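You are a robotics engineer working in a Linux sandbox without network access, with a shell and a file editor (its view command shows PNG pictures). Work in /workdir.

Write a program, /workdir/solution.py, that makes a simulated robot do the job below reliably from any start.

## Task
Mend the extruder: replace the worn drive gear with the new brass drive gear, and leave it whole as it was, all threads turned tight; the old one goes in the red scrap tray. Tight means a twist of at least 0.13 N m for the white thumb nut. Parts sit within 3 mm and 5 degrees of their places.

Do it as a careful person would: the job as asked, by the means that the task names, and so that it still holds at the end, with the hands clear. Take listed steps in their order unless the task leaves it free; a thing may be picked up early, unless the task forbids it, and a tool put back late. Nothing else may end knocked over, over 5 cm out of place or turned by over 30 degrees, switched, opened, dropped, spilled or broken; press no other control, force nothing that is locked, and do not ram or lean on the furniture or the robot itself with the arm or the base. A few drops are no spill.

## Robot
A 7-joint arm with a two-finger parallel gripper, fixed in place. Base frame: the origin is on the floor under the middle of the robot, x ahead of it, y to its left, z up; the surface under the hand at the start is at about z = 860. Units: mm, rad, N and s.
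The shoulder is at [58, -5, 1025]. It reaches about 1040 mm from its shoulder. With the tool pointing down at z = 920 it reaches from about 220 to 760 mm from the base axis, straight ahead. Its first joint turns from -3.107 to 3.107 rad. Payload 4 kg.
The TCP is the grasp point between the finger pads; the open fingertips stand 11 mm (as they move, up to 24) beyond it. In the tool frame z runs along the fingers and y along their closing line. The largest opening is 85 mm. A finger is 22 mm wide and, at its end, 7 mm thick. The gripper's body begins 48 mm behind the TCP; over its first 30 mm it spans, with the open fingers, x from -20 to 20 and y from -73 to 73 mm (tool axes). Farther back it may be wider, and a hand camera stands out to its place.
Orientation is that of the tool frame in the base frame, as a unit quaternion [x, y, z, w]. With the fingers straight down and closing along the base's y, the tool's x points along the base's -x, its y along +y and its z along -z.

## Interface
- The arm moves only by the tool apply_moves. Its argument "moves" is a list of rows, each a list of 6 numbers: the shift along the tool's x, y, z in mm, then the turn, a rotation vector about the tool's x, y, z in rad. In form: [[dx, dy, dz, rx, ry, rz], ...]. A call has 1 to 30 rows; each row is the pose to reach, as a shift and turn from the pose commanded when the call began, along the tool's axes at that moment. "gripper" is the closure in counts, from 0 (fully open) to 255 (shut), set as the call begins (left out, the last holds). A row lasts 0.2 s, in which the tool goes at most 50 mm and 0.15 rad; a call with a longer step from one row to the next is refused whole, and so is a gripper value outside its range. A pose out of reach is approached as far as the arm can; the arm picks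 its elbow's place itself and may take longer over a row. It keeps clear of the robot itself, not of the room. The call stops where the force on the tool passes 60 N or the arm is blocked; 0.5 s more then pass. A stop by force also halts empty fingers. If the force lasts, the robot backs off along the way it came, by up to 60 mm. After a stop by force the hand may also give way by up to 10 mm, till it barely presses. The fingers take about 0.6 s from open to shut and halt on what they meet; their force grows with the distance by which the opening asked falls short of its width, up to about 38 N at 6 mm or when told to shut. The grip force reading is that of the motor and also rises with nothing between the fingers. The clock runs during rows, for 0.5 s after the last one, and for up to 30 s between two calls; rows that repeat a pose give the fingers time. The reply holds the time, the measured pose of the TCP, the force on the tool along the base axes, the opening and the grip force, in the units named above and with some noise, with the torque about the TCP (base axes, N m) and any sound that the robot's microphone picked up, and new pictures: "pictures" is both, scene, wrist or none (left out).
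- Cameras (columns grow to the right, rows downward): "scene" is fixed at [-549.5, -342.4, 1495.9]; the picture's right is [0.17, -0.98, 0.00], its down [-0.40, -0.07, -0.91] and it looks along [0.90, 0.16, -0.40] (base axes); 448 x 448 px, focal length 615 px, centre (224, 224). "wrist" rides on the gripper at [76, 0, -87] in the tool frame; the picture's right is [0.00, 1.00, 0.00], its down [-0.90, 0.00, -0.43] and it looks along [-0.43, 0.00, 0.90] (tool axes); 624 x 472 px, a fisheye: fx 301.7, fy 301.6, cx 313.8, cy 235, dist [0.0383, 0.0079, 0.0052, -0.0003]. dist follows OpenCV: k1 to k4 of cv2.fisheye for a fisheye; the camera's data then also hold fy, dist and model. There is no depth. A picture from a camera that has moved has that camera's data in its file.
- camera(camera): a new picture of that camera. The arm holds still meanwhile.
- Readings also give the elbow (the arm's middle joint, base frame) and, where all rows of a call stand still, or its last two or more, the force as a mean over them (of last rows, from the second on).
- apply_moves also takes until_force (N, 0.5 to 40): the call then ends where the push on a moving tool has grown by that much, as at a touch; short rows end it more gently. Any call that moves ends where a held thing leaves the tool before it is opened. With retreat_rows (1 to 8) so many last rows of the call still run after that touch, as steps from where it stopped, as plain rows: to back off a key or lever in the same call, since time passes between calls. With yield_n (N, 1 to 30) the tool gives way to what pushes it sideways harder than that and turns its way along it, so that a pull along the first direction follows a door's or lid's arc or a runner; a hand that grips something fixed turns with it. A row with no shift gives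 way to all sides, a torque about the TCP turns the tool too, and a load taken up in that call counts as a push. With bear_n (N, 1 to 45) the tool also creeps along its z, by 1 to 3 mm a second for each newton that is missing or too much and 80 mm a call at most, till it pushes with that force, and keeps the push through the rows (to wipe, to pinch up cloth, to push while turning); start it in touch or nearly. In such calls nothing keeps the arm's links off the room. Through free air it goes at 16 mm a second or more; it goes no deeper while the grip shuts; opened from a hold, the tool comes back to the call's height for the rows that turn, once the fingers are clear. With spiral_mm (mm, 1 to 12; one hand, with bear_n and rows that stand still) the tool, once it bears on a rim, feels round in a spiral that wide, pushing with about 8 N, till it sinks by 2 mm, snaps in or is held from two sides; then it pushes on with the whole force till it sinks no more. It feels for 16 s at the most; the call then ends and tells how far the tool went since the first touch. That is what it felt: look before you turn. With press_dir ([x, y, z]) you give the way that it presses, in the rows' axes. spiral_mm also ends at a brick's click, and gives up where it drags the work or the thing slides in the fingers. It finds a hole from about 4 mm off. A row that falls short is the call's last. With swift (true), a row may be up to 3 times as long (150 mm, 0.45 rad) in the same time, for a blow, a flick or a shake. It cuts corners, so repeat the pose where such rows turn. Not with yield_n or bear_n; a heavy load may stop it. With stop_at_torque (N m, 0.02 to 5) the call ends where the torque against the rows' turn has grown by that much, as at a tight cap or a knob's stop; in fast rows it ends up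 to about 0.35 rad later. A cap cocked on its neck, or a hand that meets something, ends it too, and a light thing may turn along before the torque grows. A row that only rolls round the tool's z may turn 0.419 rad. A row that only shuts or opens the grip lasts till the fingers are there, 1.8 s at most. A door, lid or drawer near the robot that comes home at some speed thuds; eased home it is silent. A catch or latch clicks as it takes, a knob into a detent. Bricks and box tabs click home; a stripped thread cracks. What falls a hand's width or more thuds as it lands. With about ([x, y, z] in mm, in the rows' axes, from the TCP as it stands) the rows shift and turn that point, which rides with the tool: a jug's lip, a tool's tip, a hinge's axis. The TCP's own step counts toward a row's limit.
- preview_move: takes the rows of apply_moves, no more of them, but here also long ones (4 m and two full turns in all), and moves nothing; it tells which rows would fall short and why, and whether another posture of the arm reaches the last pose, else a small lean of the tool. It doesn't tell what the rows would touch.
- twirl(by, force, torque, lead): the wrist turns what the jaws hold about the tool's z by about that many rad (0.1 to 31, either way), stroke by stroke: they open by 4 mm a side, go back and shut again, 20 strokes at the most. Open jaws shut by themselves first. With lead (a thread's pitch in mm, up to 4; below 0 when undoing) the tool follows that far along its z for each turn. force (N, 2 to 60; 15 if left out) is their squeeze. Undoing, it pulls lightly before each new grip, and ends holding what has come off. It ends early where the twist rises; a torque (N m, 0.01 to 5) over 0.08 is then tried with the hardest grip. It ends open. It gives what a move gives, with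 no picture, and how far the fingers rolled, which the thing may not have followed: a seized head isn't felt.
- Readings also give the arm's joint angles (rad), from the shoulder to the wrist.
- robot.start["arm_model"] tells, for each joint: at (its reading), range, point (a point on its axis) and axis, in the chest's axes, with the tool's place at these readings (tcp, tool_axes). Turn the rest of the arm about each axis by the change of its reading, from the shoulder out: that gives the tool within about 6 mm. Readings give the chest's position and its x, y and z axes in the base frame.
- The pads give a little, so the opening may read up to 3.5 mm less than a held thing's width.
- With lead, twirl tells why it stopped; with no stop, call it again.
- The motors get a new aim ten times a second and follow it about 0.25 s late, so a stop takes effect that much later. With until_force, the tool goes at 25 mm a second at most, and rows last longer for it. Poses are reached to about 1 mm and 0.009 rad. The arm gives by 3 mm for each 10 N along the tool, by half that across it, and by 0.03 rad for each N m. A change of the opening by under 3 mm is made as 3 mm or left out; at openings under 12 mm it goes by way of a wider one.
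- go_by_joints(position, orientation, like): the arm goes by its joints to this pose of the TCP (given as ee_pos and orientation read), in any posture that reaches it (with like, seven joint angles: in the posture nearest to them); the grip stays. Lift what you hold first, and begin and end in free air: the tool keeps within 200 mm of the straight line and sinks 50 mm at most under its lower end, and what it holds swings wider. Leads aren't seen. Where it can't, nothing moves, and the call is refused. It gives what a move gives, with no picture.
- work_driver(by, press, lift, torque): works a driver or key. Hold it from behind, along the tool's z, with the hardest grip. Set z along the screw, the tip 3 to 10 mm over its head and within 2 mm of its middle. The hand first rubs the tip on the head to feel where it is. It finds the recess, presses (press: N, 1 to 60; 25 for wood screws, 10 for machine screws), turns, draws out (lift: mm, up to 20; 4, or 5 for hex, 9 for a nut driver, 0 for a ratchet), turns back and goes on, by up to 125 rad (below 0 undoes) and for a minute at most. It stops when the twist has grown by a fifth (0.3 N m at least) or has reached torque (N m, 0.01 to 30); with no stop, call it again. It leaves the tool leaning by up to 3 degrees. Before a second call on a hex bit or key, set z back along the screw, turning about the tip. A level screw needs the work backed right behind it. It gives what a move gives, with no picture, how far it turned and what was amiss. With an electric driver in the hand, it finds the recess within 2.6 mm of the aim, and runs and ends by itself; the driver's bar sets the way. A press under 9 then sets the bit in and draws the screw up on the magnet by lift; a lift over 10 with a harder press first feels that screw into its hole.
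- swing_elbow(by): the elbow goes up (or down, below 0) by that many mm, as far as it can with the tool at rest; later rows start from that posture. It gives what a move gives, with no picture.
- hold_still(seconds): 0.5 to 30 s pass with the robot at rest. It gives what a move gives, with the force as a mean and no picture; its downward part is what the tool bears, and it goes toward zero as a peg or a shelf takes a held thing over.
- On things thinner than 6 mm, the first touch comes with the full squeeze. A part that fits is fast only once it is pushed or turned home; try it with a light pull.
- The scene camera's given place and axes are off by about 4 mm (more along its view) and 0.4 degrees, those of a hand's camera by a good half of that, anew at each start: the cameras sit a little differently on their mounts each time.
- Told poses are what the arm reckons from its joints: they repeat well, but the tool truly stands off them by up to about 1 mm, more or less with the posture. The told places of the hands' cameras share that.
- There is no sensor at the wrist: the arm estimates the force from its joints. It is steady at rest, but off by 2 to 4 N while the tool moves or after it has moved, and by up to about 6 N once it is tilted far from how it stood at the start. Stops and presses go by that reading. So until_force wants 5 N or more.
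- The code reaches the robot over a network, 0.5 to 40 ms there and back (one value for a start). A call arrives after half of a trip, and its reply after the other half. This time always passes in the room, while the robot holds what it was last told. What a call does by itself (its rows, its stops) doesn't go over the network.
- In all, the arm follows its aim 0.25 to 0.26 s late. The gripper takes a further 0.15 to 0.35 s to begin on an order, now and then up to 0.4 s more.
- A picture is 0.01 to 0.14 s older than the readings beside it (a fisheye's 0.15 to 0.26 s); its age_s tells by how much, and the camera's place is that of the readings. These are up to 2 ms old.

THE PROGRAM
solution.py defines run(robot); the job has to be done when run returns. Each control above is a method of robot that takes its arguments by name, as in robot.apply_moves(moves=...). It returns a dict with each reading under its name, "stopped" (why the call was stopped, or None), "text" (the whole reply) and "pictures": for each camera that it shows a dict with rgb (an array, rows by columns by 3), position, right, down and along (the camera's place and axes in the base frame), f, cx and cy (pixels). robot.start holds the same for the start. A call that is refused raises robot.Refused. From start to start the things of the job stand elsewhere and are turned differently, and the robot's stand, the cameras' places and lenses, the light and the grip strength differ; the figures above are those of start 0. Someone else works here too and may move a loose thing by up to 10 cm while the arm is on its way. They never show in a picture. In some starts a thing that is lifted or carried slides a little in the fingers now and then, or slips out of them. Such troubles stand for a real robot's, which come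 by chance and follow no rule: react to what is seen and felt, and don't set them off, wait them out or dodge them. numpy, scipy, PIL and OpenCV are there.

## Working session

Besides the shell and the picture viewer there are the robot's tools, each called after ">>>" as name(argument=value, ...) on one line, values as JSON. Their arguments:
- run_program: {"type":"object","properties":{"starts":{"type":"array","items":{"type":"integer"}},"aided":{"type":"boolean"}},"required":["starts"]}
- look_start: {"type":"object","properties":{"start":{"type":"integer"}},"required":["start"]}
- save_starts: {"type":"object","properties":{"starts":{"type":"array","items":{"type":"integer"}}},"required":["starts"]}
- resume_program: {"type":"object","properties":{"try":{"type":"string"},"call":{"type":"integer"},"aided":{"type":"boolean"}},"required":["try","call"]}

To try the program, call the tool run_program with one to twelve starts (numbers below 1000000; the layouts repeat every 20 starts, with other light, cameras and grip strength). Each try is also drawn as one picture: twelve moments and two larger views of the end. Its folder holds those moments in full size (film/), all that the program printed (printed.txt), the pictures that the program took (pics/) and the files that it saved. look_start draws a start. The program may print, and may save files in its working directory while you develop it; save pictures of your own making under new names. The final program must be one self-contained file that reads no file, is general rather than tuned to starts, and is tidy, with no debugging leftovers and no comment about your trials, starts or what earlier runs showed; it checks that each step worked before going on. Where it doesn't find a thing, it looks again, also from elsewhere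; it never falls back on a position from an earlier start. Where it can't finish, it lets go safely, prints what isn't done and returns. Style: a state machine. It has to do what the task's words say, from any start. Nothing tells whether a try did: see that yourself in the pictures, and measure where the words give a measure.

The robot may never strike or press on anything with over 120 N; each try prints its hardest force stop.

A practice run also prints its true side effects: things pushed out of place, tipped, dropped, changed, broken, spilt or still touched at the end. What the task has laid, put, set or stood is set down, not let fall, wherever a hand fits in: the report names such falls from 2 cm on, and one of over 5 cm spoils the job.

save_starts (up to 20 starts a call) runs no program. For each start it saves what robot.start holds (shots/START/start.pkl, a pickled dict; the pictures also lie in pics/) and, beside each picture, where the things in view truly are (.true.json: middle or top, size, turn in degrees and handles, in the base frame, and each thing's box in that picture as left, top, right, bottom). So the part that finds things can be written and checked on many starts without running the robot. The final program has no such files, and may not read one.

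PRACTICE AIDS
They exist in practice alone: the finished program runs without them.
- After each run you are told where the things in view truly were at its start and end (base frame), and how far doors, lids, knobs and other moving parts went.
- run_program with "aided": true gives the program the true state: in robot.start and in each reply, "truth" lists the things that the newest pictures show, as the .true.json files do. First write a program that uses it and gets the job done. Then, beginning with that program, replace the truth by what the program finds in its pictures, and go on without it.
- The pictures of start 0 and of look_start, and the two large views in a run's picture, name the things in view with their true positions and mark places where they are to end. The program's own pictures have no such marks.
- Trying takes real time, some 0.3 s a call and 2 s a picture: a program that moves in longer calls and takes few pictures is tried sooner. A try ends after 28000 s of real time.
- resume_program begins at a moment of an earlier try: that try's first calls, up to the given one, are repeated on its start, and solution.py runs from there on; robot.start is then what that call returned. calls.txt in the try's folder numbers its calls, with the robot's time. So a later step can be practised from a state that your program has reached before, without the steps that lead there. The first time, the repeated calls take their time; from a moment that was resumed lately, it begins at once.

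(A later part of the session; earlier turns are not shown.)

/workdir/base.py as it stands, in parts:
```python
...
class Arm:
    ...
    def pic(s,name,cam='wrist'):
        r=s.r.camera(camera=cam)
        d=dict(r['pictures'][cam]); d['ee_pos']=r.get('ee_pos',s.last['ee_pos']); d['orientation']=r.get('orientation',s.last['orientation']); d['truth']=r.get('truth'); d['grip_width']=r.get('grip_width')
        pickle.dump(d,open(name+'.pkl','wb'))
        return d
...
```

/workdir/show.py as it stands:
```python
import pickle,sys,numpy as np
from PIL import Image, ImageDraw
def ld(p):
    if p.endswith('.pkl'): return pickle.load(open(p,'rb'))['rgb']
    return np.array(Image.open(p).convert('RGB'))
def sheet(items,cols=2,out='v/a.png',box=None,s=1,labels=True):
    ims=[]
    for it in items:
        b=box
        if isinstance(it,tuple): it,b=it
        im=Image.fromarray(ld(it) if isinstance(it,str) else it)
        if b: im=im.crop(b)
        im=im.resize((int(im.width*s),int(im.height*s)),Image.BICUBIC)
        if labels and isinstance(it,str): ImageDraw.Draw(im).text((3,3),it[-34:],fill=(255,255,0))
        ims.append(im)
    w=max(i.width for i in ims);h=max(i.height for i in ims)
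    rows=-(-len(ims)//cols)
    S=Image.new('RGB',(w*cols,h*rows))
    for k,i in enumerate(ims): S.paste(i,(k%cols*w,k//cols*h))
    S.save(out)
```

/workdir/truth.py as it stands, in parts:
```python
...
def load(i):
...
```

```bash
cd /workdir; python3 -c "
from show import *
L=[]
for s in (2,4,10,18):
    d='runs/005_start%d/'%s
    L+=[d+'ov.pkl',(d+'k1.pkl'),(d+'k4.pkl')]
sheet(L,3,s=0.85)
"
```

```text
(no output)
```

View /workdir/v/a.png

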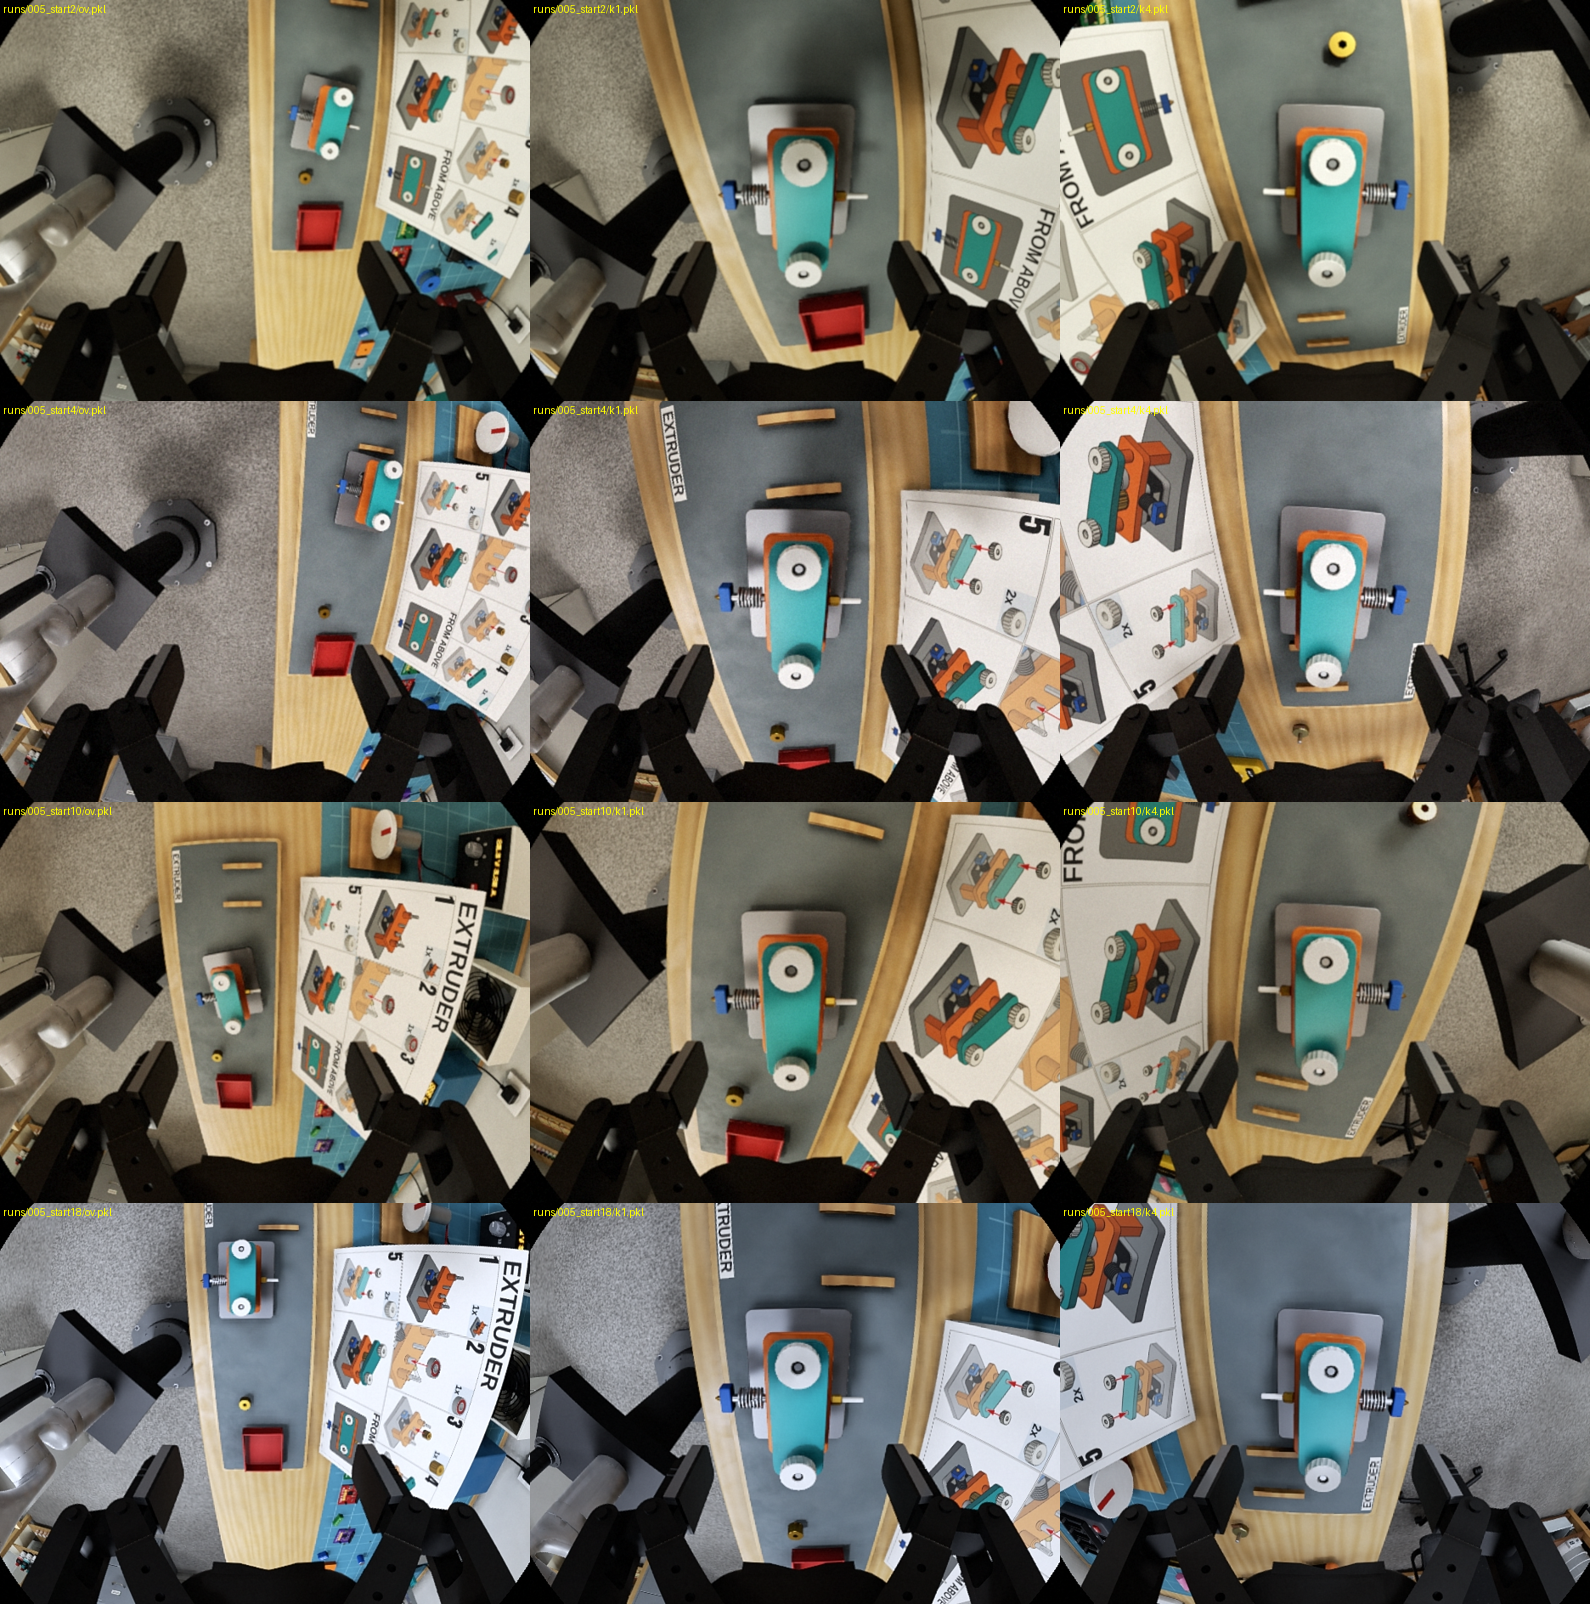

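```bash
cd /workdir; cat > vis.py <<'E'
import numpy as np, cv2
from scipy.optimize import least_squares
from scipy.spatial.transform import Rotation as Rot
UP=np.array([0.,0.,1.])
def heading(a):
    a=np.asarray(a,float)
    return np.stack([np.cos(a),np.sin(a),np.zeros_like(a)],-1)
class View:
    def __init__(self,pic,mount):
        self.rgb=pic['rgb'].astype(np.float32)
        self.told_axes=np.array([pic['right'],pic['down'],pic['along']],float)
        self.told_place=np.array(pic['position'],float)
        self.focal=np.array([pic['f'],pic.get('fy',pic['f'])],float)
        self.centre=np.array([pic['cx'],pic['cy']],float)
        self.dist=np.array(pic['dist'],float)
        self.correct(mount)
    def correct(self,mount):
        self.axes=Rot.from_rotvec(mount[3:]).as_matrix()@self.told_axes
        self.place=self.told_place+mount[:3]@self.told_axes
    def bend(self,t):
        k=self.dist; s=t*t
        return t*(1+s*(k[0]+s*(k[1]+s*(k[2]+s*k[3]))))
    def project(self,P):
        q=(np.asarray(P,float)-self.place)@self.axes.T
        r=np.hypot(q[...,0],q[...,1])+1e-9
        t=np.minimum(np.arctan2(r,q[...,2]),1.6)
        return q[...,:2]*(self.bend(t)/r)[...,None]*self.focal+self.centre
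    def ray(self,px):
        m=(np.asarray(px,float)-self.centre)/self.focal
        r=np.linalg.norm(m,axis=-1)+1e-9; t=r.copy()
        for _ in range(12): t=t*r/self.bend(t)
        return np.concatenate([m*(np.sin(t)/r)[...,None],np.cos(t)[...,None]],-1)@self.axes
    def on_level(self,px,z):
        d=self.ray(px)
        return self.place+d*((z-self.place[2])/d[...,2])[...,None]
    def sample(self,px,img=None):
        px=np.asarray(px,np.float32)
        return cv2.remap(self.rgb if img is None else img,px[...,0],px[...,1],cv2.INTER_CUBIC)
    def plan(self,c,yaw,half,res):
        xs=np.arange(-half[0],half[0]+res/2,res); ys=np.arange(-half[1],half[1]+res/2,res)
        P=np.asarray(c)+xs[None,:,None]*heading(yaw)+ys[:,None,None]*heading(yaw+np.pi/2)
        return self.sample(self.project(P)),P
def edges(view,img,P,N,reach):
    px=view.project(P)
    T=np.cross(UP,N); t=view.project(P+0.1*T)-px
    n=np.stack([t[:,1],-t[:,0]],1); n/=np.linalg.norm(n,axis=1)[:,None]
    n*=np.sign(np.sum(n*(view.project(P+0.1*N)-px),1))[:,None]
    s=np.arange(-reach-1,reach+1.01,0.25)
    prof=view.sample(px[:,None]+s[None,:,None]*n[:,None],img)
    g=prof[:,:-8]-prof[:,8:]; s=s[4:-4]
    if g.ndim==3: g=np.linalg.norm(g,axis=2)
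    k=np.argmax(g[:,1:-1],1)+1; i=np.arange(len(k))
    a,b,c=g[i,k-1],g[i,k],g[i,k+1]
    ok=(b>=a)&(b>=c)&(b>8)
    off=s[k]+0.25*np.clip(0.5*(a-c)/np.minimum(a-2*b+c,-1e-6),-1,1)
    return px+off[:,None]*n,n,np.where(ok,b,0)
def cyl(view,c,r,h,n=72):
    N=heading(np.arange(n)*2*np.pi/n)
    near=N@(view.place-c)>r
    return r*N-np.outer(near*h,UP),N
def fit_cyl(view,img,c,r,h,reaches=(7,3,2),full=False):
    c=np.array(c,float); dr=0
    for reach in reaches:
        D,N=cyl(view,c,r,h)
        e,n,w=edges(view,img,c+D+dr*N,N,reach)
        w=np.clip(w/40,0,1)
        def res(x): return np.r_[w*np.sum((view.project(c+[x[0],x[1],0]+D+x[2]*N)-e)*n,1),x[2]*2]
        s=least_squares(res,[0,0,dr],loss='cauchy',f_scale=0.15*reach)
        c[:2]+=s.x[:2]; dr=s.x[2]
    f=s.fun[:-1]; good=(w>0.3)&(np.abs(f)<0.6*w)
    return (c,dr,good.mean(),e,f/np.maximum(w,1e-3)) if full else (c,dr,good.mean())
def calibrate(views,obs,pts,z):
    def res(x):
        out=[x[:3]/2.5*0.3,x[3:6]/0.005*0.3]
        for v,o in zip(views,obs):
            v.correct(x[:6])
            for j,px in o.items(): out.append(v.project([x[6+2*j],x[7+2*j],z])-px)
        return np.concatenate(out)
    s=least_squares(res,np.r_[np.zeros(6),np.ravel(pts)],x_scale=np.r_[1,1,1,[0.003]*3,np.ones(np.size(pts))],loss='soft_l1',f_scale=0.7)
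    res(s.x)
    return s.x[:6],s.x[6:].reshape(-1,2),s.fun[6:]
E
cat > t1.py <<'E'
from vis import *
import pickle
np.set_printoptions(precision=2,suppress=True,linewidth=200)
for s in (2,4,7,10,15,18):
    d='runs/005_start%d/'%s
    D=[pickle.load(open(d+'k%d.pkl'%k,'rb')) for k in range(6)]
    nuts=np.array([t['centre'][:2] for t in D[1]['truth'] if 'nut' in t['name']])
    V=[View(x,np.zeros(6)) for x in D]
    pts=nuts.copy()
    for it in range(2):
        obs=[];q=[]
        for v in V:
            o={}
            for j in range(2):
                c,dr,g=fit_cyl(v,v.rgb.min(2),[*pts[j],962],11.4,13,reaches=(9,4,2) if it==0 else (3,2))
                o[j]=v.project(c); q.append((round(dr,2),round(g,2)))
            obs.append(o)
        m,pts,f=calibrate(V,obs,pts,962)
    print(s,'mount',m[:3],np.degrees(m[3:]),'err',(pts-nuts).ravel(),'span',np.linalg.norm(pts[0]-pts[1]).round(2),'rms',f.std().round(2))
    print('   ',f); print('   ',np.array(q).T)
E
python3 t1.py
```

```text
2 mount [-2.88 -1.79  6.98] [ 0.1   0.01 -0.04] err [-0.39 -0.12 -0.16  0.77] span 71.15 rms 0.6
    [ 0.12  0.48 -0.02 -0.02 -0.15 -0.49 -0.8  -0.87 -0.04  1.91 -0.13  0.26 -0.01  0.55  0.92 -0.3   0.98  0.04 -0.39  0.02  0.44 -0.08 -0.49 -0.54]
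    [[ 0.23 -0.29  0.18 -1.01 -0.5  -0.74 -0.59 -0.73 -1.09  0.11  0.25 -1.08]
 [ 0.85  0.74  0.79  0.57  0.6   0.6   0.67  0.68  0.58  0.71  0.79  0.62]]
4 mount [-0.13 -3.14 -0.56] [-0.1  -0.01 -0.01] err [ 0.79  0.66  0.03 -0.03] span 73.22 rms 0.61
    [-0.06  0.33 -0.11 -0.22 -0.42 -0.05 -0.36  0.01  0.45  0.5  -0.01 -0.25  0.16 -0.02  0.86 -0.57  1.02  0.07 -1.11  0.25  0.58 -0.03 -2.05 -0.07]
    [[ 0.07 -1.98  0.03 -1.27 -0.59 -0.93 -0.51  0.3  -1.27 -0.07  0.05 -1.33]
 [ 0.96  0.57  0.81  0.61  0.56  0.6   0.5   0.54  0.57  0.71  0.68  0.54]]
7 mount [0.96 0.95 3.08] [-0.07 -0.21 -0.09] err [-0.38 -0.68 -0.18 -0.48] span 71.57 rms 1.47
    [ 0.23  0.11 -0.1   0.08 -0.43 -0.67 -0.32 -0.9   0.05  2.86 -2.63 -0.43  0.91  1.21  1.14 -2.47  1.15  0.53 -1.88  0.58  4.36 -0.04 -1.02 -0.26]
    [[ 0.05 -0.6   0.11 -1.19 -0.5  -0.08 -0.58 -0.48 -1.12  0.14  0.09 -1.14]
 [ 0.93  0.76  0.82  0.56  0.62  0.57  0.57  0.57  0.56  0.78  0.83  0.6 ]]
10 mount [ 3.25 -0.6   0.2 ] [-0.25  0.05  0.11] err [-0.    0.19 -0.98 -0.27] span 72.79 rms 1.2
    [-0.2  -0.33  0.22  0.24 -0.24  0.03 -0.21 -0.33 -3.05  0.93 -3.37  0.29  0.52 -0.24  0.6  -0.9   1.2   1.14  0.11  2.04  0.53 -2.05 -0.25 -0.42]
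    [[ 0.1  -0.32  0.02 -1.3  -0.71 -1.21 -0.8  -0.84 -1.31 -0.03  0.03 -0.59]
 [ 0.93  0.78  0.78  0.54  0.62  0.61  0.61  0.64  0.58  0.78  0.76  0.49]]
15 mount [-0.54  0.87 -0.86] [0.18 0.1  0.05] err [ 0.67 -0.56  0.26 -0.1 ] span 72.05 rms 0.77
    [ 0.1  -0.02  0.15 -0.05 -0.17 -0.53 -0.22  0.3  -0.45  0.06 -0.11 -0.2  -0.57  0.3  -0.48 -0.61  0.51  0.36  0.19 -0.28  3.08  1.73  0.19 -0.15]
    [[-0.12 -0.77 -0.23 -0.09 -1.03 -1.3  -1.13 -1.25 -0.74 -0.28 -0.29 -1.49]
 [ 0.9   0.79  0.76  0.54  0.61  0.51  0.6   0.61  0.53  0.79  0.75  0.46]]
18 mount [-0.62 -1.49  2.04] [-0.16  0.03  0.01] err [0.79 1.   0.85 0.67] span 72.32 rms 1.2
    [ 0.34 -0.05 -0.17  0.06 -0.08 -0.05 -0.02 -0.12  0.2  -0.42  0.63  0.33 -1.01  0.07 -0.63  0.27  4.17 -1.04 -0.56 -0.68  3.42  0.74 -1.07  0.55]
    [[ 0.12 -0.31  0.14 -1.05 -0.41 -0.73 -0.59 -0.58 -0.97  0.11  0.11 -0.99]
 [ 0.93  0.83  0.78  0.6   0.61  0.61  0.64  0.61  0.67  0.74  0.72  0.54]]
```

```bash
cd /workdir; cat > dbg.py <<'E'
import numpy as np,cv2
from PIL import Image
def zoom(v,c,half=36,s=5,pts=(),gain=1):
    u=np.round(v.project(c)).astype(int)
    im=cv2.copyMakeBorder(np.clip(v.rgb*gain,0,255).astype(np.uint8),200,200,200,200,0)[u[1]-half+200:u[1]+half+200,u[0]-half+200:u[0]+half+200]
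    im=cv2.resize(im,None,fx=s,fy=s,interpolation=cv2.INTER_CUBIC)
    for P,col in pts:
        for p in np.reshape(P,(-1,2)):
            q=((p-(u-half)+0.5)*s-0.5)
            cv2.circle(im,tuple(int(round(x)) for x in q),1,col,-1)
    return im
def grid(ims,cols,out='v/a.png'):
    ims=list(ims); ims+= [ims[0]*0]*(-len(ims)%cols)
    Image.fromarray(np.vstack([np.hstack(ims[i:i+cols]) for i in range(0,len(ims),cols)]).astype(np.uint8)).save(out)
E
cat > t2.py <<'E'
from vis import *
from dbg import *
import pickle
ims=[]
for s in (4,10,15):
    d='runs/005_start%d/'%s
    D=[pickle.load(open(d+'k%d.pkl'%k,'rb')) for k in (1,2)]
    nuts=np.array([t['centre'][:2] for t in D[0]['truth'] if 'nut' in t['name']])
    for x in D:
        v=View(x,np.zeros(6))
        for j in range(2):
            c,dr,g,e,f=fit_cyl(v,v.rgb.min(2),[*nuts[j],962],11.4,13,reaches=(9,4,2),full=True)
            ims.append(zoom(v,c,pts=[(e,(255,0,0)),(v.project(c+cyl(v,c,11.4,13)[0]),(0,0,255))]))
grid(ims,4)
E
python3 t2.py
```

```text
(no output)
```

View /workdir/v/a.png

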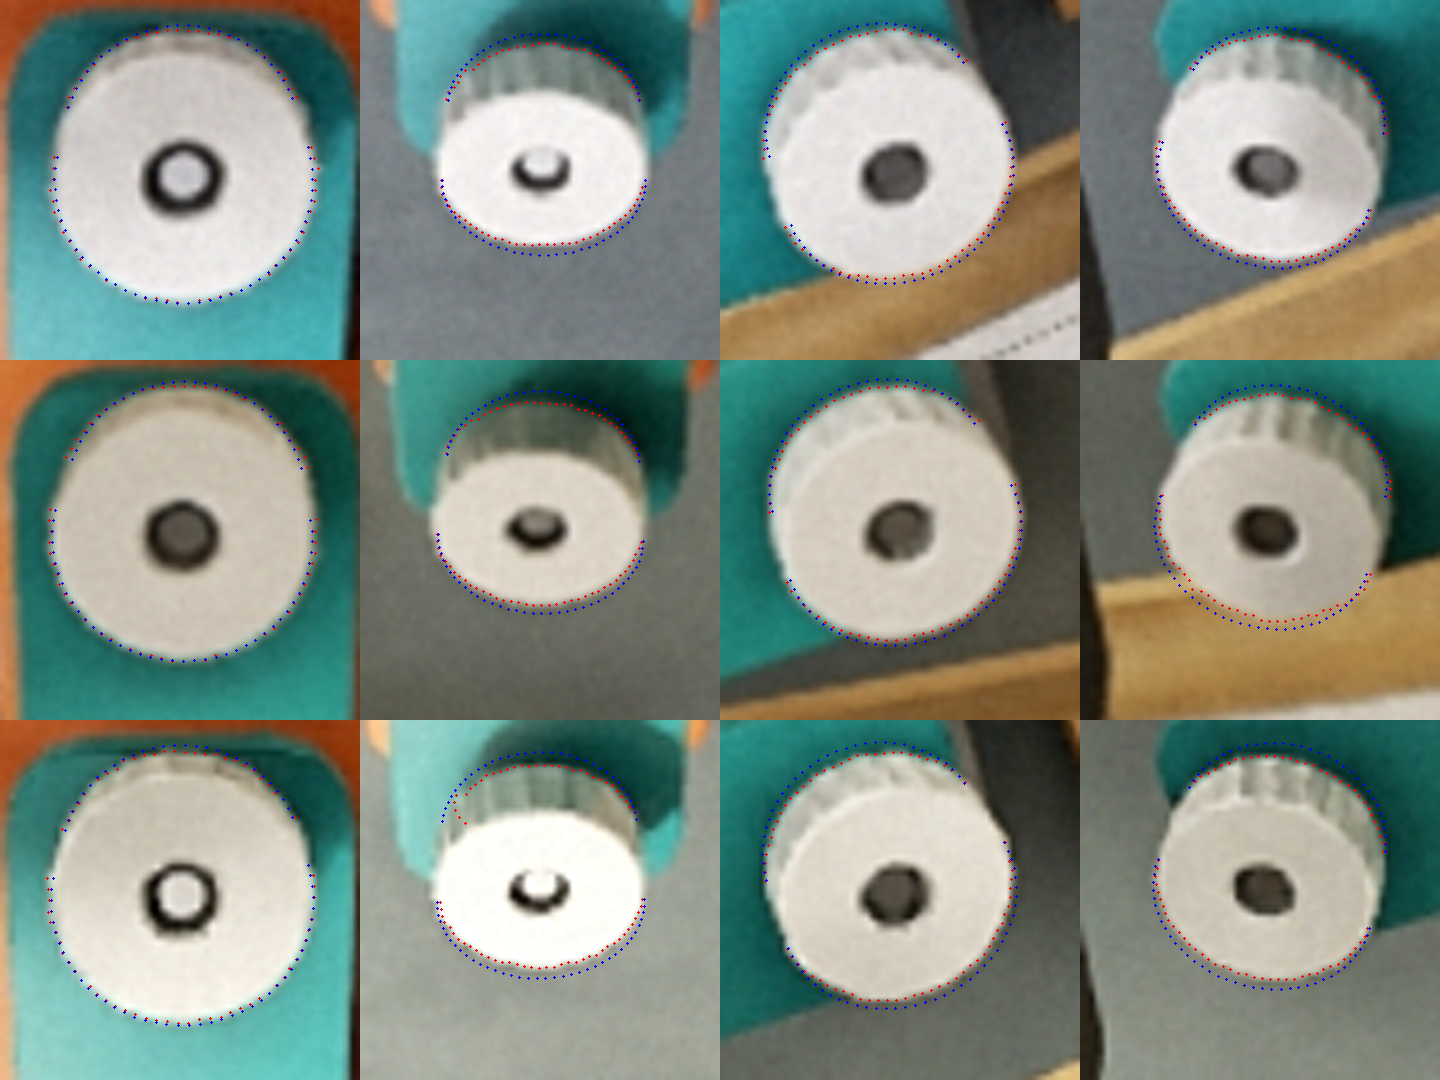

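```bash
cd /workdir; cat >> vis.py <<'E'
def rings(view,c,shape,n=64):
    """shape: (radius, drop, side, polarity)"""
    D=[];Ns=[];pol=[];idx=[]
    for k,(r,drop,side,p) in enumerate(shape):
        m=n if r>6 else n//2
        N=heading(np.arange(m)*2*np.pi/m)
        to=view.place-c; f=(N@to-r)/np.linalg.norm(to)
        N=N[f>0.1] if side=='near' else N[f<0.0] if side=='far' else N
        D.append(r*N-drop*UP);Ns.append(N);pol+= [p]*len(N); idx+=[k]*len(N)
    return np.vstack(D),np.vstack(Ns),np.array(pol),np.array(idx)
def edges2(view,P,N,pol,reach):
    px=view.project(P)
    T=np.cross(UP,N); t=view.project(P+0.1*T)-px
    n=np.stack([t[:,1],-t[:,0]],1); n/=np.linalg.norm(n,axis=1)[:,None]
    n*=np.sign(np.sum(n*(view.project(P+0.1*N)-px),1))[:,None]
    s=np.arange(-reach-1,reach+1.01,0.25)
    prof=view.sample(px[:,None]+s[None,:,None]*n[:,None])
    d=prof[:,:-8]-prof[:,8:]; s=s[4:-4]
    g=np.sqrt(np.mean(d*d,2))*(pol[:,None]*d.sum(2)>=0)
    k=np.argmax(g[:,1:-1],1)+1; i=np.arange(len(k))
    a,b,c=g[i,k-1],g[i,k],g[i,k+1]
    ok=(b>=a)&(b>=c)&(b>6)
    off=s[k]+0.25*np.clip(0.5*(a-c)/np.minimum(a-2*b+c,-1e-6),-1,1)
    return px+off[:,None]*n,n,np.where(ok,b,0)
def fit_round(view,c,shape,reaches=(7,3,2,1.5),full=False,free_z=False):
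    c=np.array(c,float)
    for reach in reaches:
        D,N,pol,idx=rings(view,c,shape)
        e,n,w=edges2(view,c+D,N,pol,reach)
        w=np.clip(w/30,0,1)
        def res(x): return np.r_[w*np.sum((view.project(c+x+D)-e)*n,1),x[2]*(0.01 if free_z else 100)]
        s=least_squares(res,np.zeros(3),loss='cauchy',f_scale=0.25*reach)
        c+=s.x
    f=s.fun[:-1]; good=(w>0.3)&(np.abs(f)<0.8*w)
    return (c,good.mean(),e,f/np.maximum(w,1e-3),idx,w) if full else (c,good.mean())
E
cat > t1.py <<'E'
from vis import *
import pickle,sys
np.set_printoptions(precision=2,suppress=True,linewidth=200)
NUT=[(11.35,0,'far',1),(11.35,0,'near',0),(11.35,float(sys.argv[1]),'near',1),(3.1,0,'all',-1)]
for s in (2,4,7,10,15,18):
    d='runs/005_start%d/'%s
    D=[pickle.load(open(d+'k%d.pkl'%k,'rb')) for k in range(6)]
    nuts=np.array([t['centre'][:2] for t in D[1]['truth'] if 'nut' in t['name']])
    V=[View(x,np.zeros(6)) for x in D]
    pts=nuts.copy()
    for it in range(3):
        obs=[];q=[];rr=[]
        for v in V:
            o={}
            for j in range(2):
                c,g,e,f,idx,w=fit_round(v,[*pts[j],962],NUT,reaches=(9,6,4,2,1.5) if it==0 else (3,2,1.5),full=True)
                o[j]=v.project(c); q.append(g); rr.append([np.median(f[(idx==k)&(w>.3)]) if ((idx==k)&(w>.3)).any() else np.nan for k in range(4)])
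            obs.append(o)
        m,pts,f=calibrate(V,obs,pts,962)
    print(s,'mount',m[:3],np.degrees(m[3:]),'err',(pts-nuts).ravel(),'span',np.linalg.norm(pts[0]-pts[1]).round(2),'rms',f.std().round(2))
    print('   ',f); print('   ',np.array(q),np.nanmedian(rr,0))
E
python3 t1.py 9
```

```text
2 mount [-2.81 -1.16  5.73] [ 0.12  0.02 -0.05] err [-0.55 -0.24 -0.21  0.94] span 70.9 rms 0.5
    [ 0.14  0.2  -0.12  0.05  0.02 -0.56 -0.3  -0.6  -0.25  1.86 -0.22  0.12  0.01  0.59  0.08  0.18  0.83  0.06 -0.31 -0.26  0.24 -0.1   0.13 -0.51]
    [0.76 0.82 0.79 0.89 0.87 0.89 0.89 0.8  0.86 0.92 0.77 0.94] [-0.16 -0.17  0.3  -0.35]
4 mount [-0.36 -2.24  1.19] [-0.04 -0.11 -0.  ] err [-0.05  0.05  0.56  0.63] span 71.37 rms 0.78
    [-0.03 -0.28  0.03  0.16 -0.35 -0.02 -0.19  0.3   0.11  0.55  0.08 -0.28  0.34 -0.13 -0.08 -2.39  1.91  0.19 -0.36  0.13  0.54 -0.04 -1.99  0.19]
    [0.96 0.85 0.78 0.82 0.93 0.89 0.92 0.87 0.84 0.87 0.87 0.85] [-0.19 -0.28  0.19 -0.35]
7 mount [0.98 1.32 2.02] [ 0.02 -0.22 -0.09] err [-0.57 -0.67 -0.15 -0.26] span 71.3 rms 1.48
    [ 0.12  0.07 -0.04  0.07 -0.29 -0.67  0.   -0.66 -0.13  3.27 -2.3  -1.84  0.68  1.46  0.9  -2.03  0.98  1.   -1.53  0.54  4.28 -0.02 -1.48 -0.17]
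    [0.87 0.85 0.9  0.87 0.91 0.89 0.82 0.88 0.83 0.84 0.89 0.82] [-0.06 -0.09  0.22 -0.36]
10 mount [ 3.3   0.31 -0.53] [-0.29  0.07  0.12] err [-0.19 -0.11 -1.09 -0.11] span 72.36 rms 1.33
    [-0.09 -0.41  0.01  0.24 -0.32  0.08  0.22  0.05 -3.18  1.1  -4.01  0.16  0.49 -0.32  0.46 -0.72  1.74  1.12  0.09  1.75  0.48 -2.29 -0.47 -1.18]
    [0.84 0.93 0.79 0.96 0.88 0.85 0.87 0.85 0.72 0.61 0.74 0.92] [-0.39 -0.16 -0.12 -0.32]
15 mount [-0.7   2.41  0.11] [-0.09  0.06  0.03] err [ 0.2  -0.84  0.72  0.28] span 70.91 rms 0.83
    [ 0.06  0.    0.3  -0.04 -0.07 -0.99 -0.12 -1.37 -0.24  0.07 -0.17  0.26 -0.74  0.64 -0.85 -0.04  0.47 -0.27  0.17 -0.45  3.06  1.24  0.07  0.71]
    [0.9  0.8  0.84 0.9  0.9  0.85 0.93 0.85 0.88 0.9  0.95 0.82] [-0.08 -0.2   0.42 -0.33]
18 mount [-0.39 -0.8   0.84] [-0.14  0.07  0.05] err [0.64 0.96 0.95 0.75] span 72.06 rms 1.19
    [ 0.19 -0.17  0.02  0.07  0.22 -0.11  0.09  0.04 -0.13 -0.56  0.54  0.27 -1.41  0.2  -1.28  0.38  3.86 -1.08 -0.44 -0.64  3.39  0.5  -0.96  0.59]
    [0.84 0.84 0.7  0.89 0.8  0.83 0.9  0.82 0.71 0.73 0.81 0.88] [-0.28 -0.35 -0.03 -0.44]
```

```bash
cd /workdir; cat > base.py <<'E'
import pickle, time
LOG=open('log.txt','w')
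np.set_printoptions(precision=2,suppress=True,linewidth=200)
def log(*a): print(*a,file=LOG,flush=True)
def tool_rot(yaw,tilt=0.0):
    return Rot.from_euler('z',yaw)*Rot.from_quat([0,1,0,0])*Rot.from_euler('y',tilt)
def wrap(a,p=2*np.pi): return (a+p/2)%p-p/2
def cnt(w): return int(round(np.interp(w,[0,18.1,27.9,45.1,65.1,85.3],[255,200,170,120,60,0])))
class Arm:
    def __init__(s,robot):
        s.r=robot; s.last=robot.start; s.sync(); s.mount=np.zeros(6); s.truth=robot.start.get('truth'); s.n=0
    def sync(s):
        s.p=np.array(s.last['ee_pos'],float); s.R=Rot.from_quat(s.last['orientation'])
        s.e=(s.R*Rot.from_quat([0,1,0,0]).inv()).as_euler('ZYX'); s.yaw=s.e[0]
    def note(s,r,tag=''):
        s.last=r; s.sync(); s.n+=1
        L=[l for l in r['text'].split('\n') if not l.startswith(('chest','elbow','orientation','joint','t:','ee_pos','force','mean f','ft_t','grip_'))]
        log('#%d'%s.n,tag,'| t',r['t'],'p',r['ee_pos'],'ypr',np.degrees(s.e).round(1),'F',r.get('mean force',r['force']),'Tz',r['ft_torque'][2],'w',r['grip_width'],r['grip_force'],'q3,7',r['joint angles'][2],r['joint angles'][6],' ; '.join(L))
        return r
    def rows(s,rows,tag='rows',**kw):
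        return s.note(s.r.apply_moves(moves=[[float(x) for x in r] for r in rows],**kw),tag)
    def go(s,p,yaw=None,step=45,rstep=0.14,hold=0,**kw):
        R=tool_rot(s.yaw if yaw is None else yaw)
        p=np.array(p,float)
        d=s.R.inv().apply(p-s.p); w=(s.R.inv()*R).as_rotvec()
        n=max(1,int(np.ceil(max(np.linalg.norm(d)/step,np.linalg.norm(w)/rstep))))
        rows=[np.r_[d,w]*(i+1)/n for i in range(n)]
        return s.rows(rows+[rows[-1]]*hold,'go %s'%p.round(1),**kw)
    def exact(s,p,yaw=None,tol=0.2,**kw):
        yaw=s.yaw if yaw is None else yaw
        for k in range(4):
            s.go(p,yaw,hold=1,**kw); kw={}
            if np.linalg.norm(s.p-p)<tol: break
    def up(s,dz,step=20,hold=0,**kw):
        n=int(np.ceil(abs(dz)/step)); d=s.R.inv().apply([0,0,dz])
        rows=[np.r_[d,0,0,0]*(i+1)/n for i in range(n)]
        return s.rows(rows+[rows[-1]]*hold,'up %.1f'%dz,**kw)
    def roll(s,ang,pre=0,hold=0,step=0.41,**kw):
        n=int(np.ceil(abs(ang)/step))
        rows=[[0]*6]*pre+[[0,0,0,0,0,ang*(i+1)/n] for i in range(n)]
        return s.rows(rows+[rows[-1]]*hold,'roll %.2f'%ang,**kw)
    def grip(s,w,n=1): return s.rows([[0]*6]*n,'grip %.0f'%w,gripper=cnt(w))
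    def pic(s,name,wait=0.5,cam='wrist'):
        if wait: s.note(s.r.hold_still(seconds=wait),'hold')
        r=s.r.camera(camera=cam); s.n+=1
        d=dict(r['pictures'][cam]); d.update(ee_pos=s.p,orientation=s.R.as_quat(),truth=r.get('truth'),grip_width=s.last['grip_width'],mount=s.mount)
        s.truth=r.get('truth')
        pickle.dump(d,open(name+'.pkl','wb'))
        return View(d,s.mount) if cam=='wrist' else None
    def tr(s,*names):
        for t in s.truth or []:
            if any(n in t['name'] for n in names): log('   T',t['name'],t.get('centre'),t.get('yaw'),t.get('tilt'),t.get('foot_top_z'))
    def thing(s,name): return [x for x in s.truth if x['name']==name]
NUT=[(11.25,0,'far',1),(11.25,0,'near',0),(11.25,9,'near',1),(3.0,0,'all',-1)]
E
cat > p5.py <<'E'
def calib(a,C,yaw):
    u=heading(yaw)
    a.go([C[0],C[1],1060],yaw); V=[a.pic('k0')]
    a.go([C[0],C[1],995]); V.append(a.pic('k1'))
    for k,r in enumerate((-1.3,2.9,1.5)):
        a.roll(r); V.append(a.pic('k%d'%(k+2)))
    pts=np.array([(C+36*u)[:2],(C-36*u)[:2]])
    for it in range(2):
        obs=[{j:v.project(fit_round(v,[*pts[j],962],NUT,reaches=(9,6,4,2,1.5) if it==0 else (3,2,1.5))[0]) for j in range(2)} for v in V]
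        a.mount,pts,f=calibrate(V,obs,pts,962)
    log('mount',a.mount[:3],np.degrees(a.mount[3:]),pts,np.linalg.norm(pts[0]-pts[1]),f)
    return pts
def unscrew(a,N,tag):
    mid=np.arctan2(N[1],N[0]-58)-np.pi
    a.go([*N,995],gripper=cnt(33))
    a.roll(wrap(a.yaw-mid)+2.6)
    a.exact([*N,980])
    v=a.pic(tag+'0'); c,g=fit_round(v,[*N,962],NUT); log('nut',c,g); N=c[:2]
    a.exact([*N,975])
    for k in range(12):
        a.grip(0)
        a.roll(-5.2)
        if k>=6:
            z=a.p[2]; a.up(3,hold=2)
            if a.p[2]-z>2.2 and k>=7: break
            a.up(-3)
        a.grip(31)
        if k%2==0:
            v=a.pic(tag+'s%d'%k); c,g=fit_round(v,[*N,962+0.83*(k+1)],NUT); log('nut',c,g); a.tr('body','nut')
        a.roll(5.2)
        a.go([*N,975+0.83*(k+1)])
    a.up(14,step=7); a.pic(tag+'h'); a.tr('body','nut')
def put(a,P,z,yaw,w,tag):
    a.go([*a.p[:2],1010])
    mid=np.arctan2(P[1],P[0]-58)-np.pi
    a.roll(wrap(a.yaw-mid)-wrap(yaw-mid))
    a.go([*P[:2],1010],yaw)
    a.go([*P[:2],z+6]); a.pic(tag+'p')
    a.up(-12,step=1.5,until_force=6)
    a.grip(w); a.up(25); a.pic(tag+'q'); a.tr('nut','cover','gear'); a.go([*P[:2],1010])
def run(robot):
    a=Arm(robot)
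    c=a.thing('extruder cover')[0]; g=a.thing('brass drive gear')[0]
    C=np.array(c['centre']); G=np.array(g['centre']); yaw=np.radians(c['yaw']); by=np.radians(g['yaw'])
    B=G-115*heading(by)+30*heading(by+np.pi/2)
    board=lambda x,y:B+x*heading(by)+y*heading(by+np.pi/2)
    a.go([a.p[0],a.p[1],1200])
    a.note(robot.go_by_joints(position=[480,-130,1200],orientation=list(tool_rot(np.radians(-135)).as_quat()),like=[-0.4,0.2,0,1.3,0,1.6,1.2]),'j')
    a.pic('ov')
    pts=calib(a,C,yaw)
    for j in range(2):
        unscrew(a,pts[j],'n%d'%j)
        put(a,board(-190-50*j,-35),895,by,40,'n%d'%j)
    C=pts.mean(0); yaw=np.arctan2(*(pts[0]-pts[1])[::-1])
    a.go([*C,1010],yaw,gripper=cnt(48)); a.pic('c0')
    a.exact([*C,980]); a.pic('c1'); a.exact([*C,961]); a.grip(0); a.pic('c2'); a.up(30,step=5); a.pic('c3'); a.tr('cover','body','gear','idler')
    put(a,board(-205,40),897,by,50,'c')
    W=C-10*heading(yaw)[:2]
    a.go([*W,1010],yaw,gripper=cnt(32)); a.pic('w0')
    a.exact([*W,975]); a.pic('w1'); a.exact([*W,951]); a.pic('w2'); a.grip(0); a.up(25,step=3,until_force=25); a.pic('w3'); a.tr('cover','body','gear','idler')
    put(a,board(215,0),900,by,34,'w')
    a.go([*W,1010],yaw); a.pic('s0'); a.go([*W,975]); a.pic('s1')
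    a.go([*(W+50*heading(yaw)[:2]),985]); a.pic('s2'); a.pic('scene',cam='scene')
E
cat vis.py base.py p5.py > solution.py
```

```text
(no output)
```

>>> run_program(starts=[1,4,10], aided=true)

```text
start 1: the program ran to its end; ended at 425 s after 275 calls; force stops 1, the hardest at 60 N; side effects: none; picture: runs/006_start1/film.png
truly, at the start (base frame, mm): extruder body middle [461.0, -266.0, 914.0], turned -145.0 degrees; brass drive gear middle [376.0, -315.0, 877.0], turned -135.0 degrees; idler bearing middle [455.0, -280.0, 931.0], turned -145.0 degrees; extruder cover middle [466.0, -273.0, 945.0], turned -145.0 degrees; white thumb nut middle [495.0, -252.0, 955.0], turned -145.0 degrees; white thumb nut middle [436.0, -293.0, 955.0], turned -145.0 degrees; worn drive gear middle [474.0, -267.0, 931.0], turned -145.0 degrees; red scrap tray top [327.0, -408.0, 873.0], turned -135.0 degrees; extruder kit board middle [478.0, -255.0, 868.0], turned -135.0 degrees; extruder leaflet middle [612.0, -399.0, 980.0], turned -135.0 degrees; potentiometer middle [835.0, -97.0, 873.0], turned -35.0 degrees
truly, at the end (base frame, mm): extruder body middle [665.0, -114.0, 920.0], turned -133.0 degrees; brass drive gear middle [375.0, -316.0, 877.0], turned -135.0 degrees; idler bearing middle [662.0, -128.0, 937.0], turned -133.0 degrees; extruder cover middle [671.0, -119.0, 951.0], turned -133.0 degrees; white thumb nut middle [696.0, -92.0, 965.0], turned -105.0 degrees; white thumb nut middle [588.0, -96.0, 875.0], turned 13.0 degrees; worn drive gear middle [678.0, -112.0, 936.0], turned -133.0 degrees; red scrap tray top [326.0, -408.0, 873.0], turned -135.0 degrees; extruder kit board middle [477.0, -255.0, 868.0], turned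 -135.0 degrees; scrap tray middle [326.0, -408.0, 881.0], turned -135.0 degrees; extruder leaflet middle [612.0, -399.0, 980.0], turned -135.0 degrees; relay board middle [393.0, -640.0, 865.0], turned -135.0 degrees; terminal block middle [318.0, -693.0, 867.0], turned 25.0 degrees
truly, parts that move: motor test stand flywheel turns from 0 (shut) to 360 (open) degrees: -0 at the start, -0 to -0 on the way, -0 at the end; cell tester test button slides from 0 (shut) to 2 (open) mm: -0 at the start, -0 to -0 on the way, -0 at the end

start 4: the program ran to its end; ended at 365 s after 242 calls; force stops 0; side effects: none; picture: runs/006_start4/film.png
truly, at the start (base frame, mm): extruder body middle [640.0, -252.0, 914.0], turned -143.0 degrees; brass drive gear middle [455.0, -373.0, 877.0], turned -137.0 degrees; idler bearing middle [634.0, -266.0, 931.0], turned -143.0 degrees; extruder cover middle [644.0, -258.0, 945.0], turned -143.0 degrees; white thumb nut middle [673.0, -237.0, 955.0], turned -143.0 degrees; white thumb nut middle [615.0, -280.0, 955.0], turned -143.0 degrees; worn drive gear middle [652.0, -252.0, 931.0], turned -143.0 degrees; red scrap tray top [403.0, -463.0, 873.0], turned -137.0 degrees; scrap tray middle [403.0, -463.0, 881.0], turned -137.0 degrees; extruder kit board middle [559.0, -315.0, 868.0], turned -137.0 degrees
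truly, at the end (base frame, mm): extruder body middle [640.0, -253.0, 914.0], turned -143.0 degrees; brass drive gear middle [456.0, -372.0, 877.0], turned -136.0 degrees; idler bearing middle [635.0, -266.0, 931.0], turned -143.0 degrees; extruder cover middle [735.0, -208.0, 883.0], turned -137.0 degrees; white thumb nut middle [712.0, -125.0, 875.0], turned -6.0 degrees; white thumb nut middle [675.0, -161.0, 875.0], turned 18.0 degrees; worn drive gear middle [402.0, -465.0, 881.0], turned -136.0 degrees; red scrap tray top [404.0, -463.0, 873.0], turned -137.0 degrees; extruder kit board middle [560.0, -315.0, 868.0], turned -137.0 degrees; extruder leaflet middle [691.0, -478.0, 980.0], turned -135.0 degrees; motor test stand flywheel middle [890.0, -310.0, 920.0], turned to -0.0 degrees (shut 0.0, open 360.0); scrap tray middle [404.0, -463.0, 881.0], turned -137.0 degrees; motor test stand middle [898.0, -318.0, 897.0], turned -135.0 degrees; test lead middle [932.0, -413.0, 880.0]; test lead middle [953.0, -393.0, 880.0]
truly, parts that move: motor test stand flywheel turns from 0 (shut) to 360 (open) degrees: -0 at the start, -0 to -0 on the way, -0 at the end; cell tester test button slides from 0 (shut) to 2 (open) mm: -0 at the start, -0 to -0 on the way, -0 at the end; cell tester spring contact slides from 0 (shut) to 4 (open) mm: -0 at the start, -0 to -0 on the way, -0 at the end

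start 10: the program ran to its end; ended at 427 s after 285 calls; force stops 1, the hardest at 60 N; side effects: none; picture: runs/006_start10/film.png
truly, at the start (base frame, mm): extruder body middle [375.0, -219.0, 914.0], turned -125.0 degrees; brass drive gear middle [242.0, -302.0, 877.0], turned -135.0 degrees; idler bearing middle [374.0, -233.0, 931.0], turned -125.0 degrees; extruder cover middle [382.0, -223.0, 945.0], turned -125.0 degrees; white thumb nut middle [402.0, -194.0, 955.0], turned -125.0 degrees; white thumb nut middle [361.0, -253.0, 955.0], turned -125.0 degrees; worn drive gear middle [387.0, -215.0, 931.0], turned -125.0 degrees; red scrap tray top [192.0, -393.0, 873.0], turned -135.0 degrees; scrap tray middle [192.0, -393.0, 881.0], turned -135.0 degrees; extruder kit board middle [345.0, -242.0, 868.0], turned -135.0 degrees; amplifier board middle [347.0, -544.0, 865.0], turned -135.0 degrees; relay board middle [287.0, -604.0, 865.0], turned -135.0 degrees; terminal block middle [212.0, -658.0, 867.0], turned 25.0 degrees; extruder leaflet middle [514.0, -372.0, 980.0], turned -135.0 degrees
truly, at the end (base frame, mm): extruder body middle [497.0, -143.0, 920.0], turned -133.0 degrees; brass drive gear middle [243.0, -301.0, 877.0], turned -135.0 degrees; idler bearing middle [495.0, -157.0, 937.0], turned -134.0 degrees; extruder cover middle [503.0, -148.0, 951.0], turned -133.0 degrees; white thumb nut middle [489.0, -48.0, 875.0], turned -38.0 degrees; white thumb nut middle [478.0, -174.0, 967.0], turned 25.0 degrees; worn drive gear middle [510.0, -141.0, 937.0], turned -134.0 degrees; red scrap tray top [193.0, -392.0, 873.0], turned -135.0 degrees; extruder kit board middle [346.0, -241.0, 868.0], turned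 -135.0 degrees; extruder leaflet middle [514.0, -372.0, 980.0], turned -135.0 degrees; scrap tray middle [193.0, -392.0, 881.0], turned -135.0 degrees; amplifier board middle [347.0, -544.0, 865.0], turned -135.0 degrees; motor test stand flywheel middle [713.0, -203.0, 920.0], turned to -0.0 degrees (shut 0.0, open 360.0); relay board middle [287.0, -604.0, 865.0], turned -135.0 degrees; motor test stand middle [721.0, -212.0, 897.0], turned -135.0 degrees; iron lead middle [458.0, -613.0, 867.0]
truly, parts that move: motor test stand flywheel turns from 0 (shut) to 360 (open) degrees: -0 at the start, -0 to -0 on the way, -0 at the end; cell tester test button slides from 0 (shut) to 2 (open) mm: -0 at the start, -0 to -0 on the way, -0 at the end; cell tester spring contact slides from 0 (shut) to 4 (open) mm: -0 at the start, -0 to -0 on the way, -0 at the end
```

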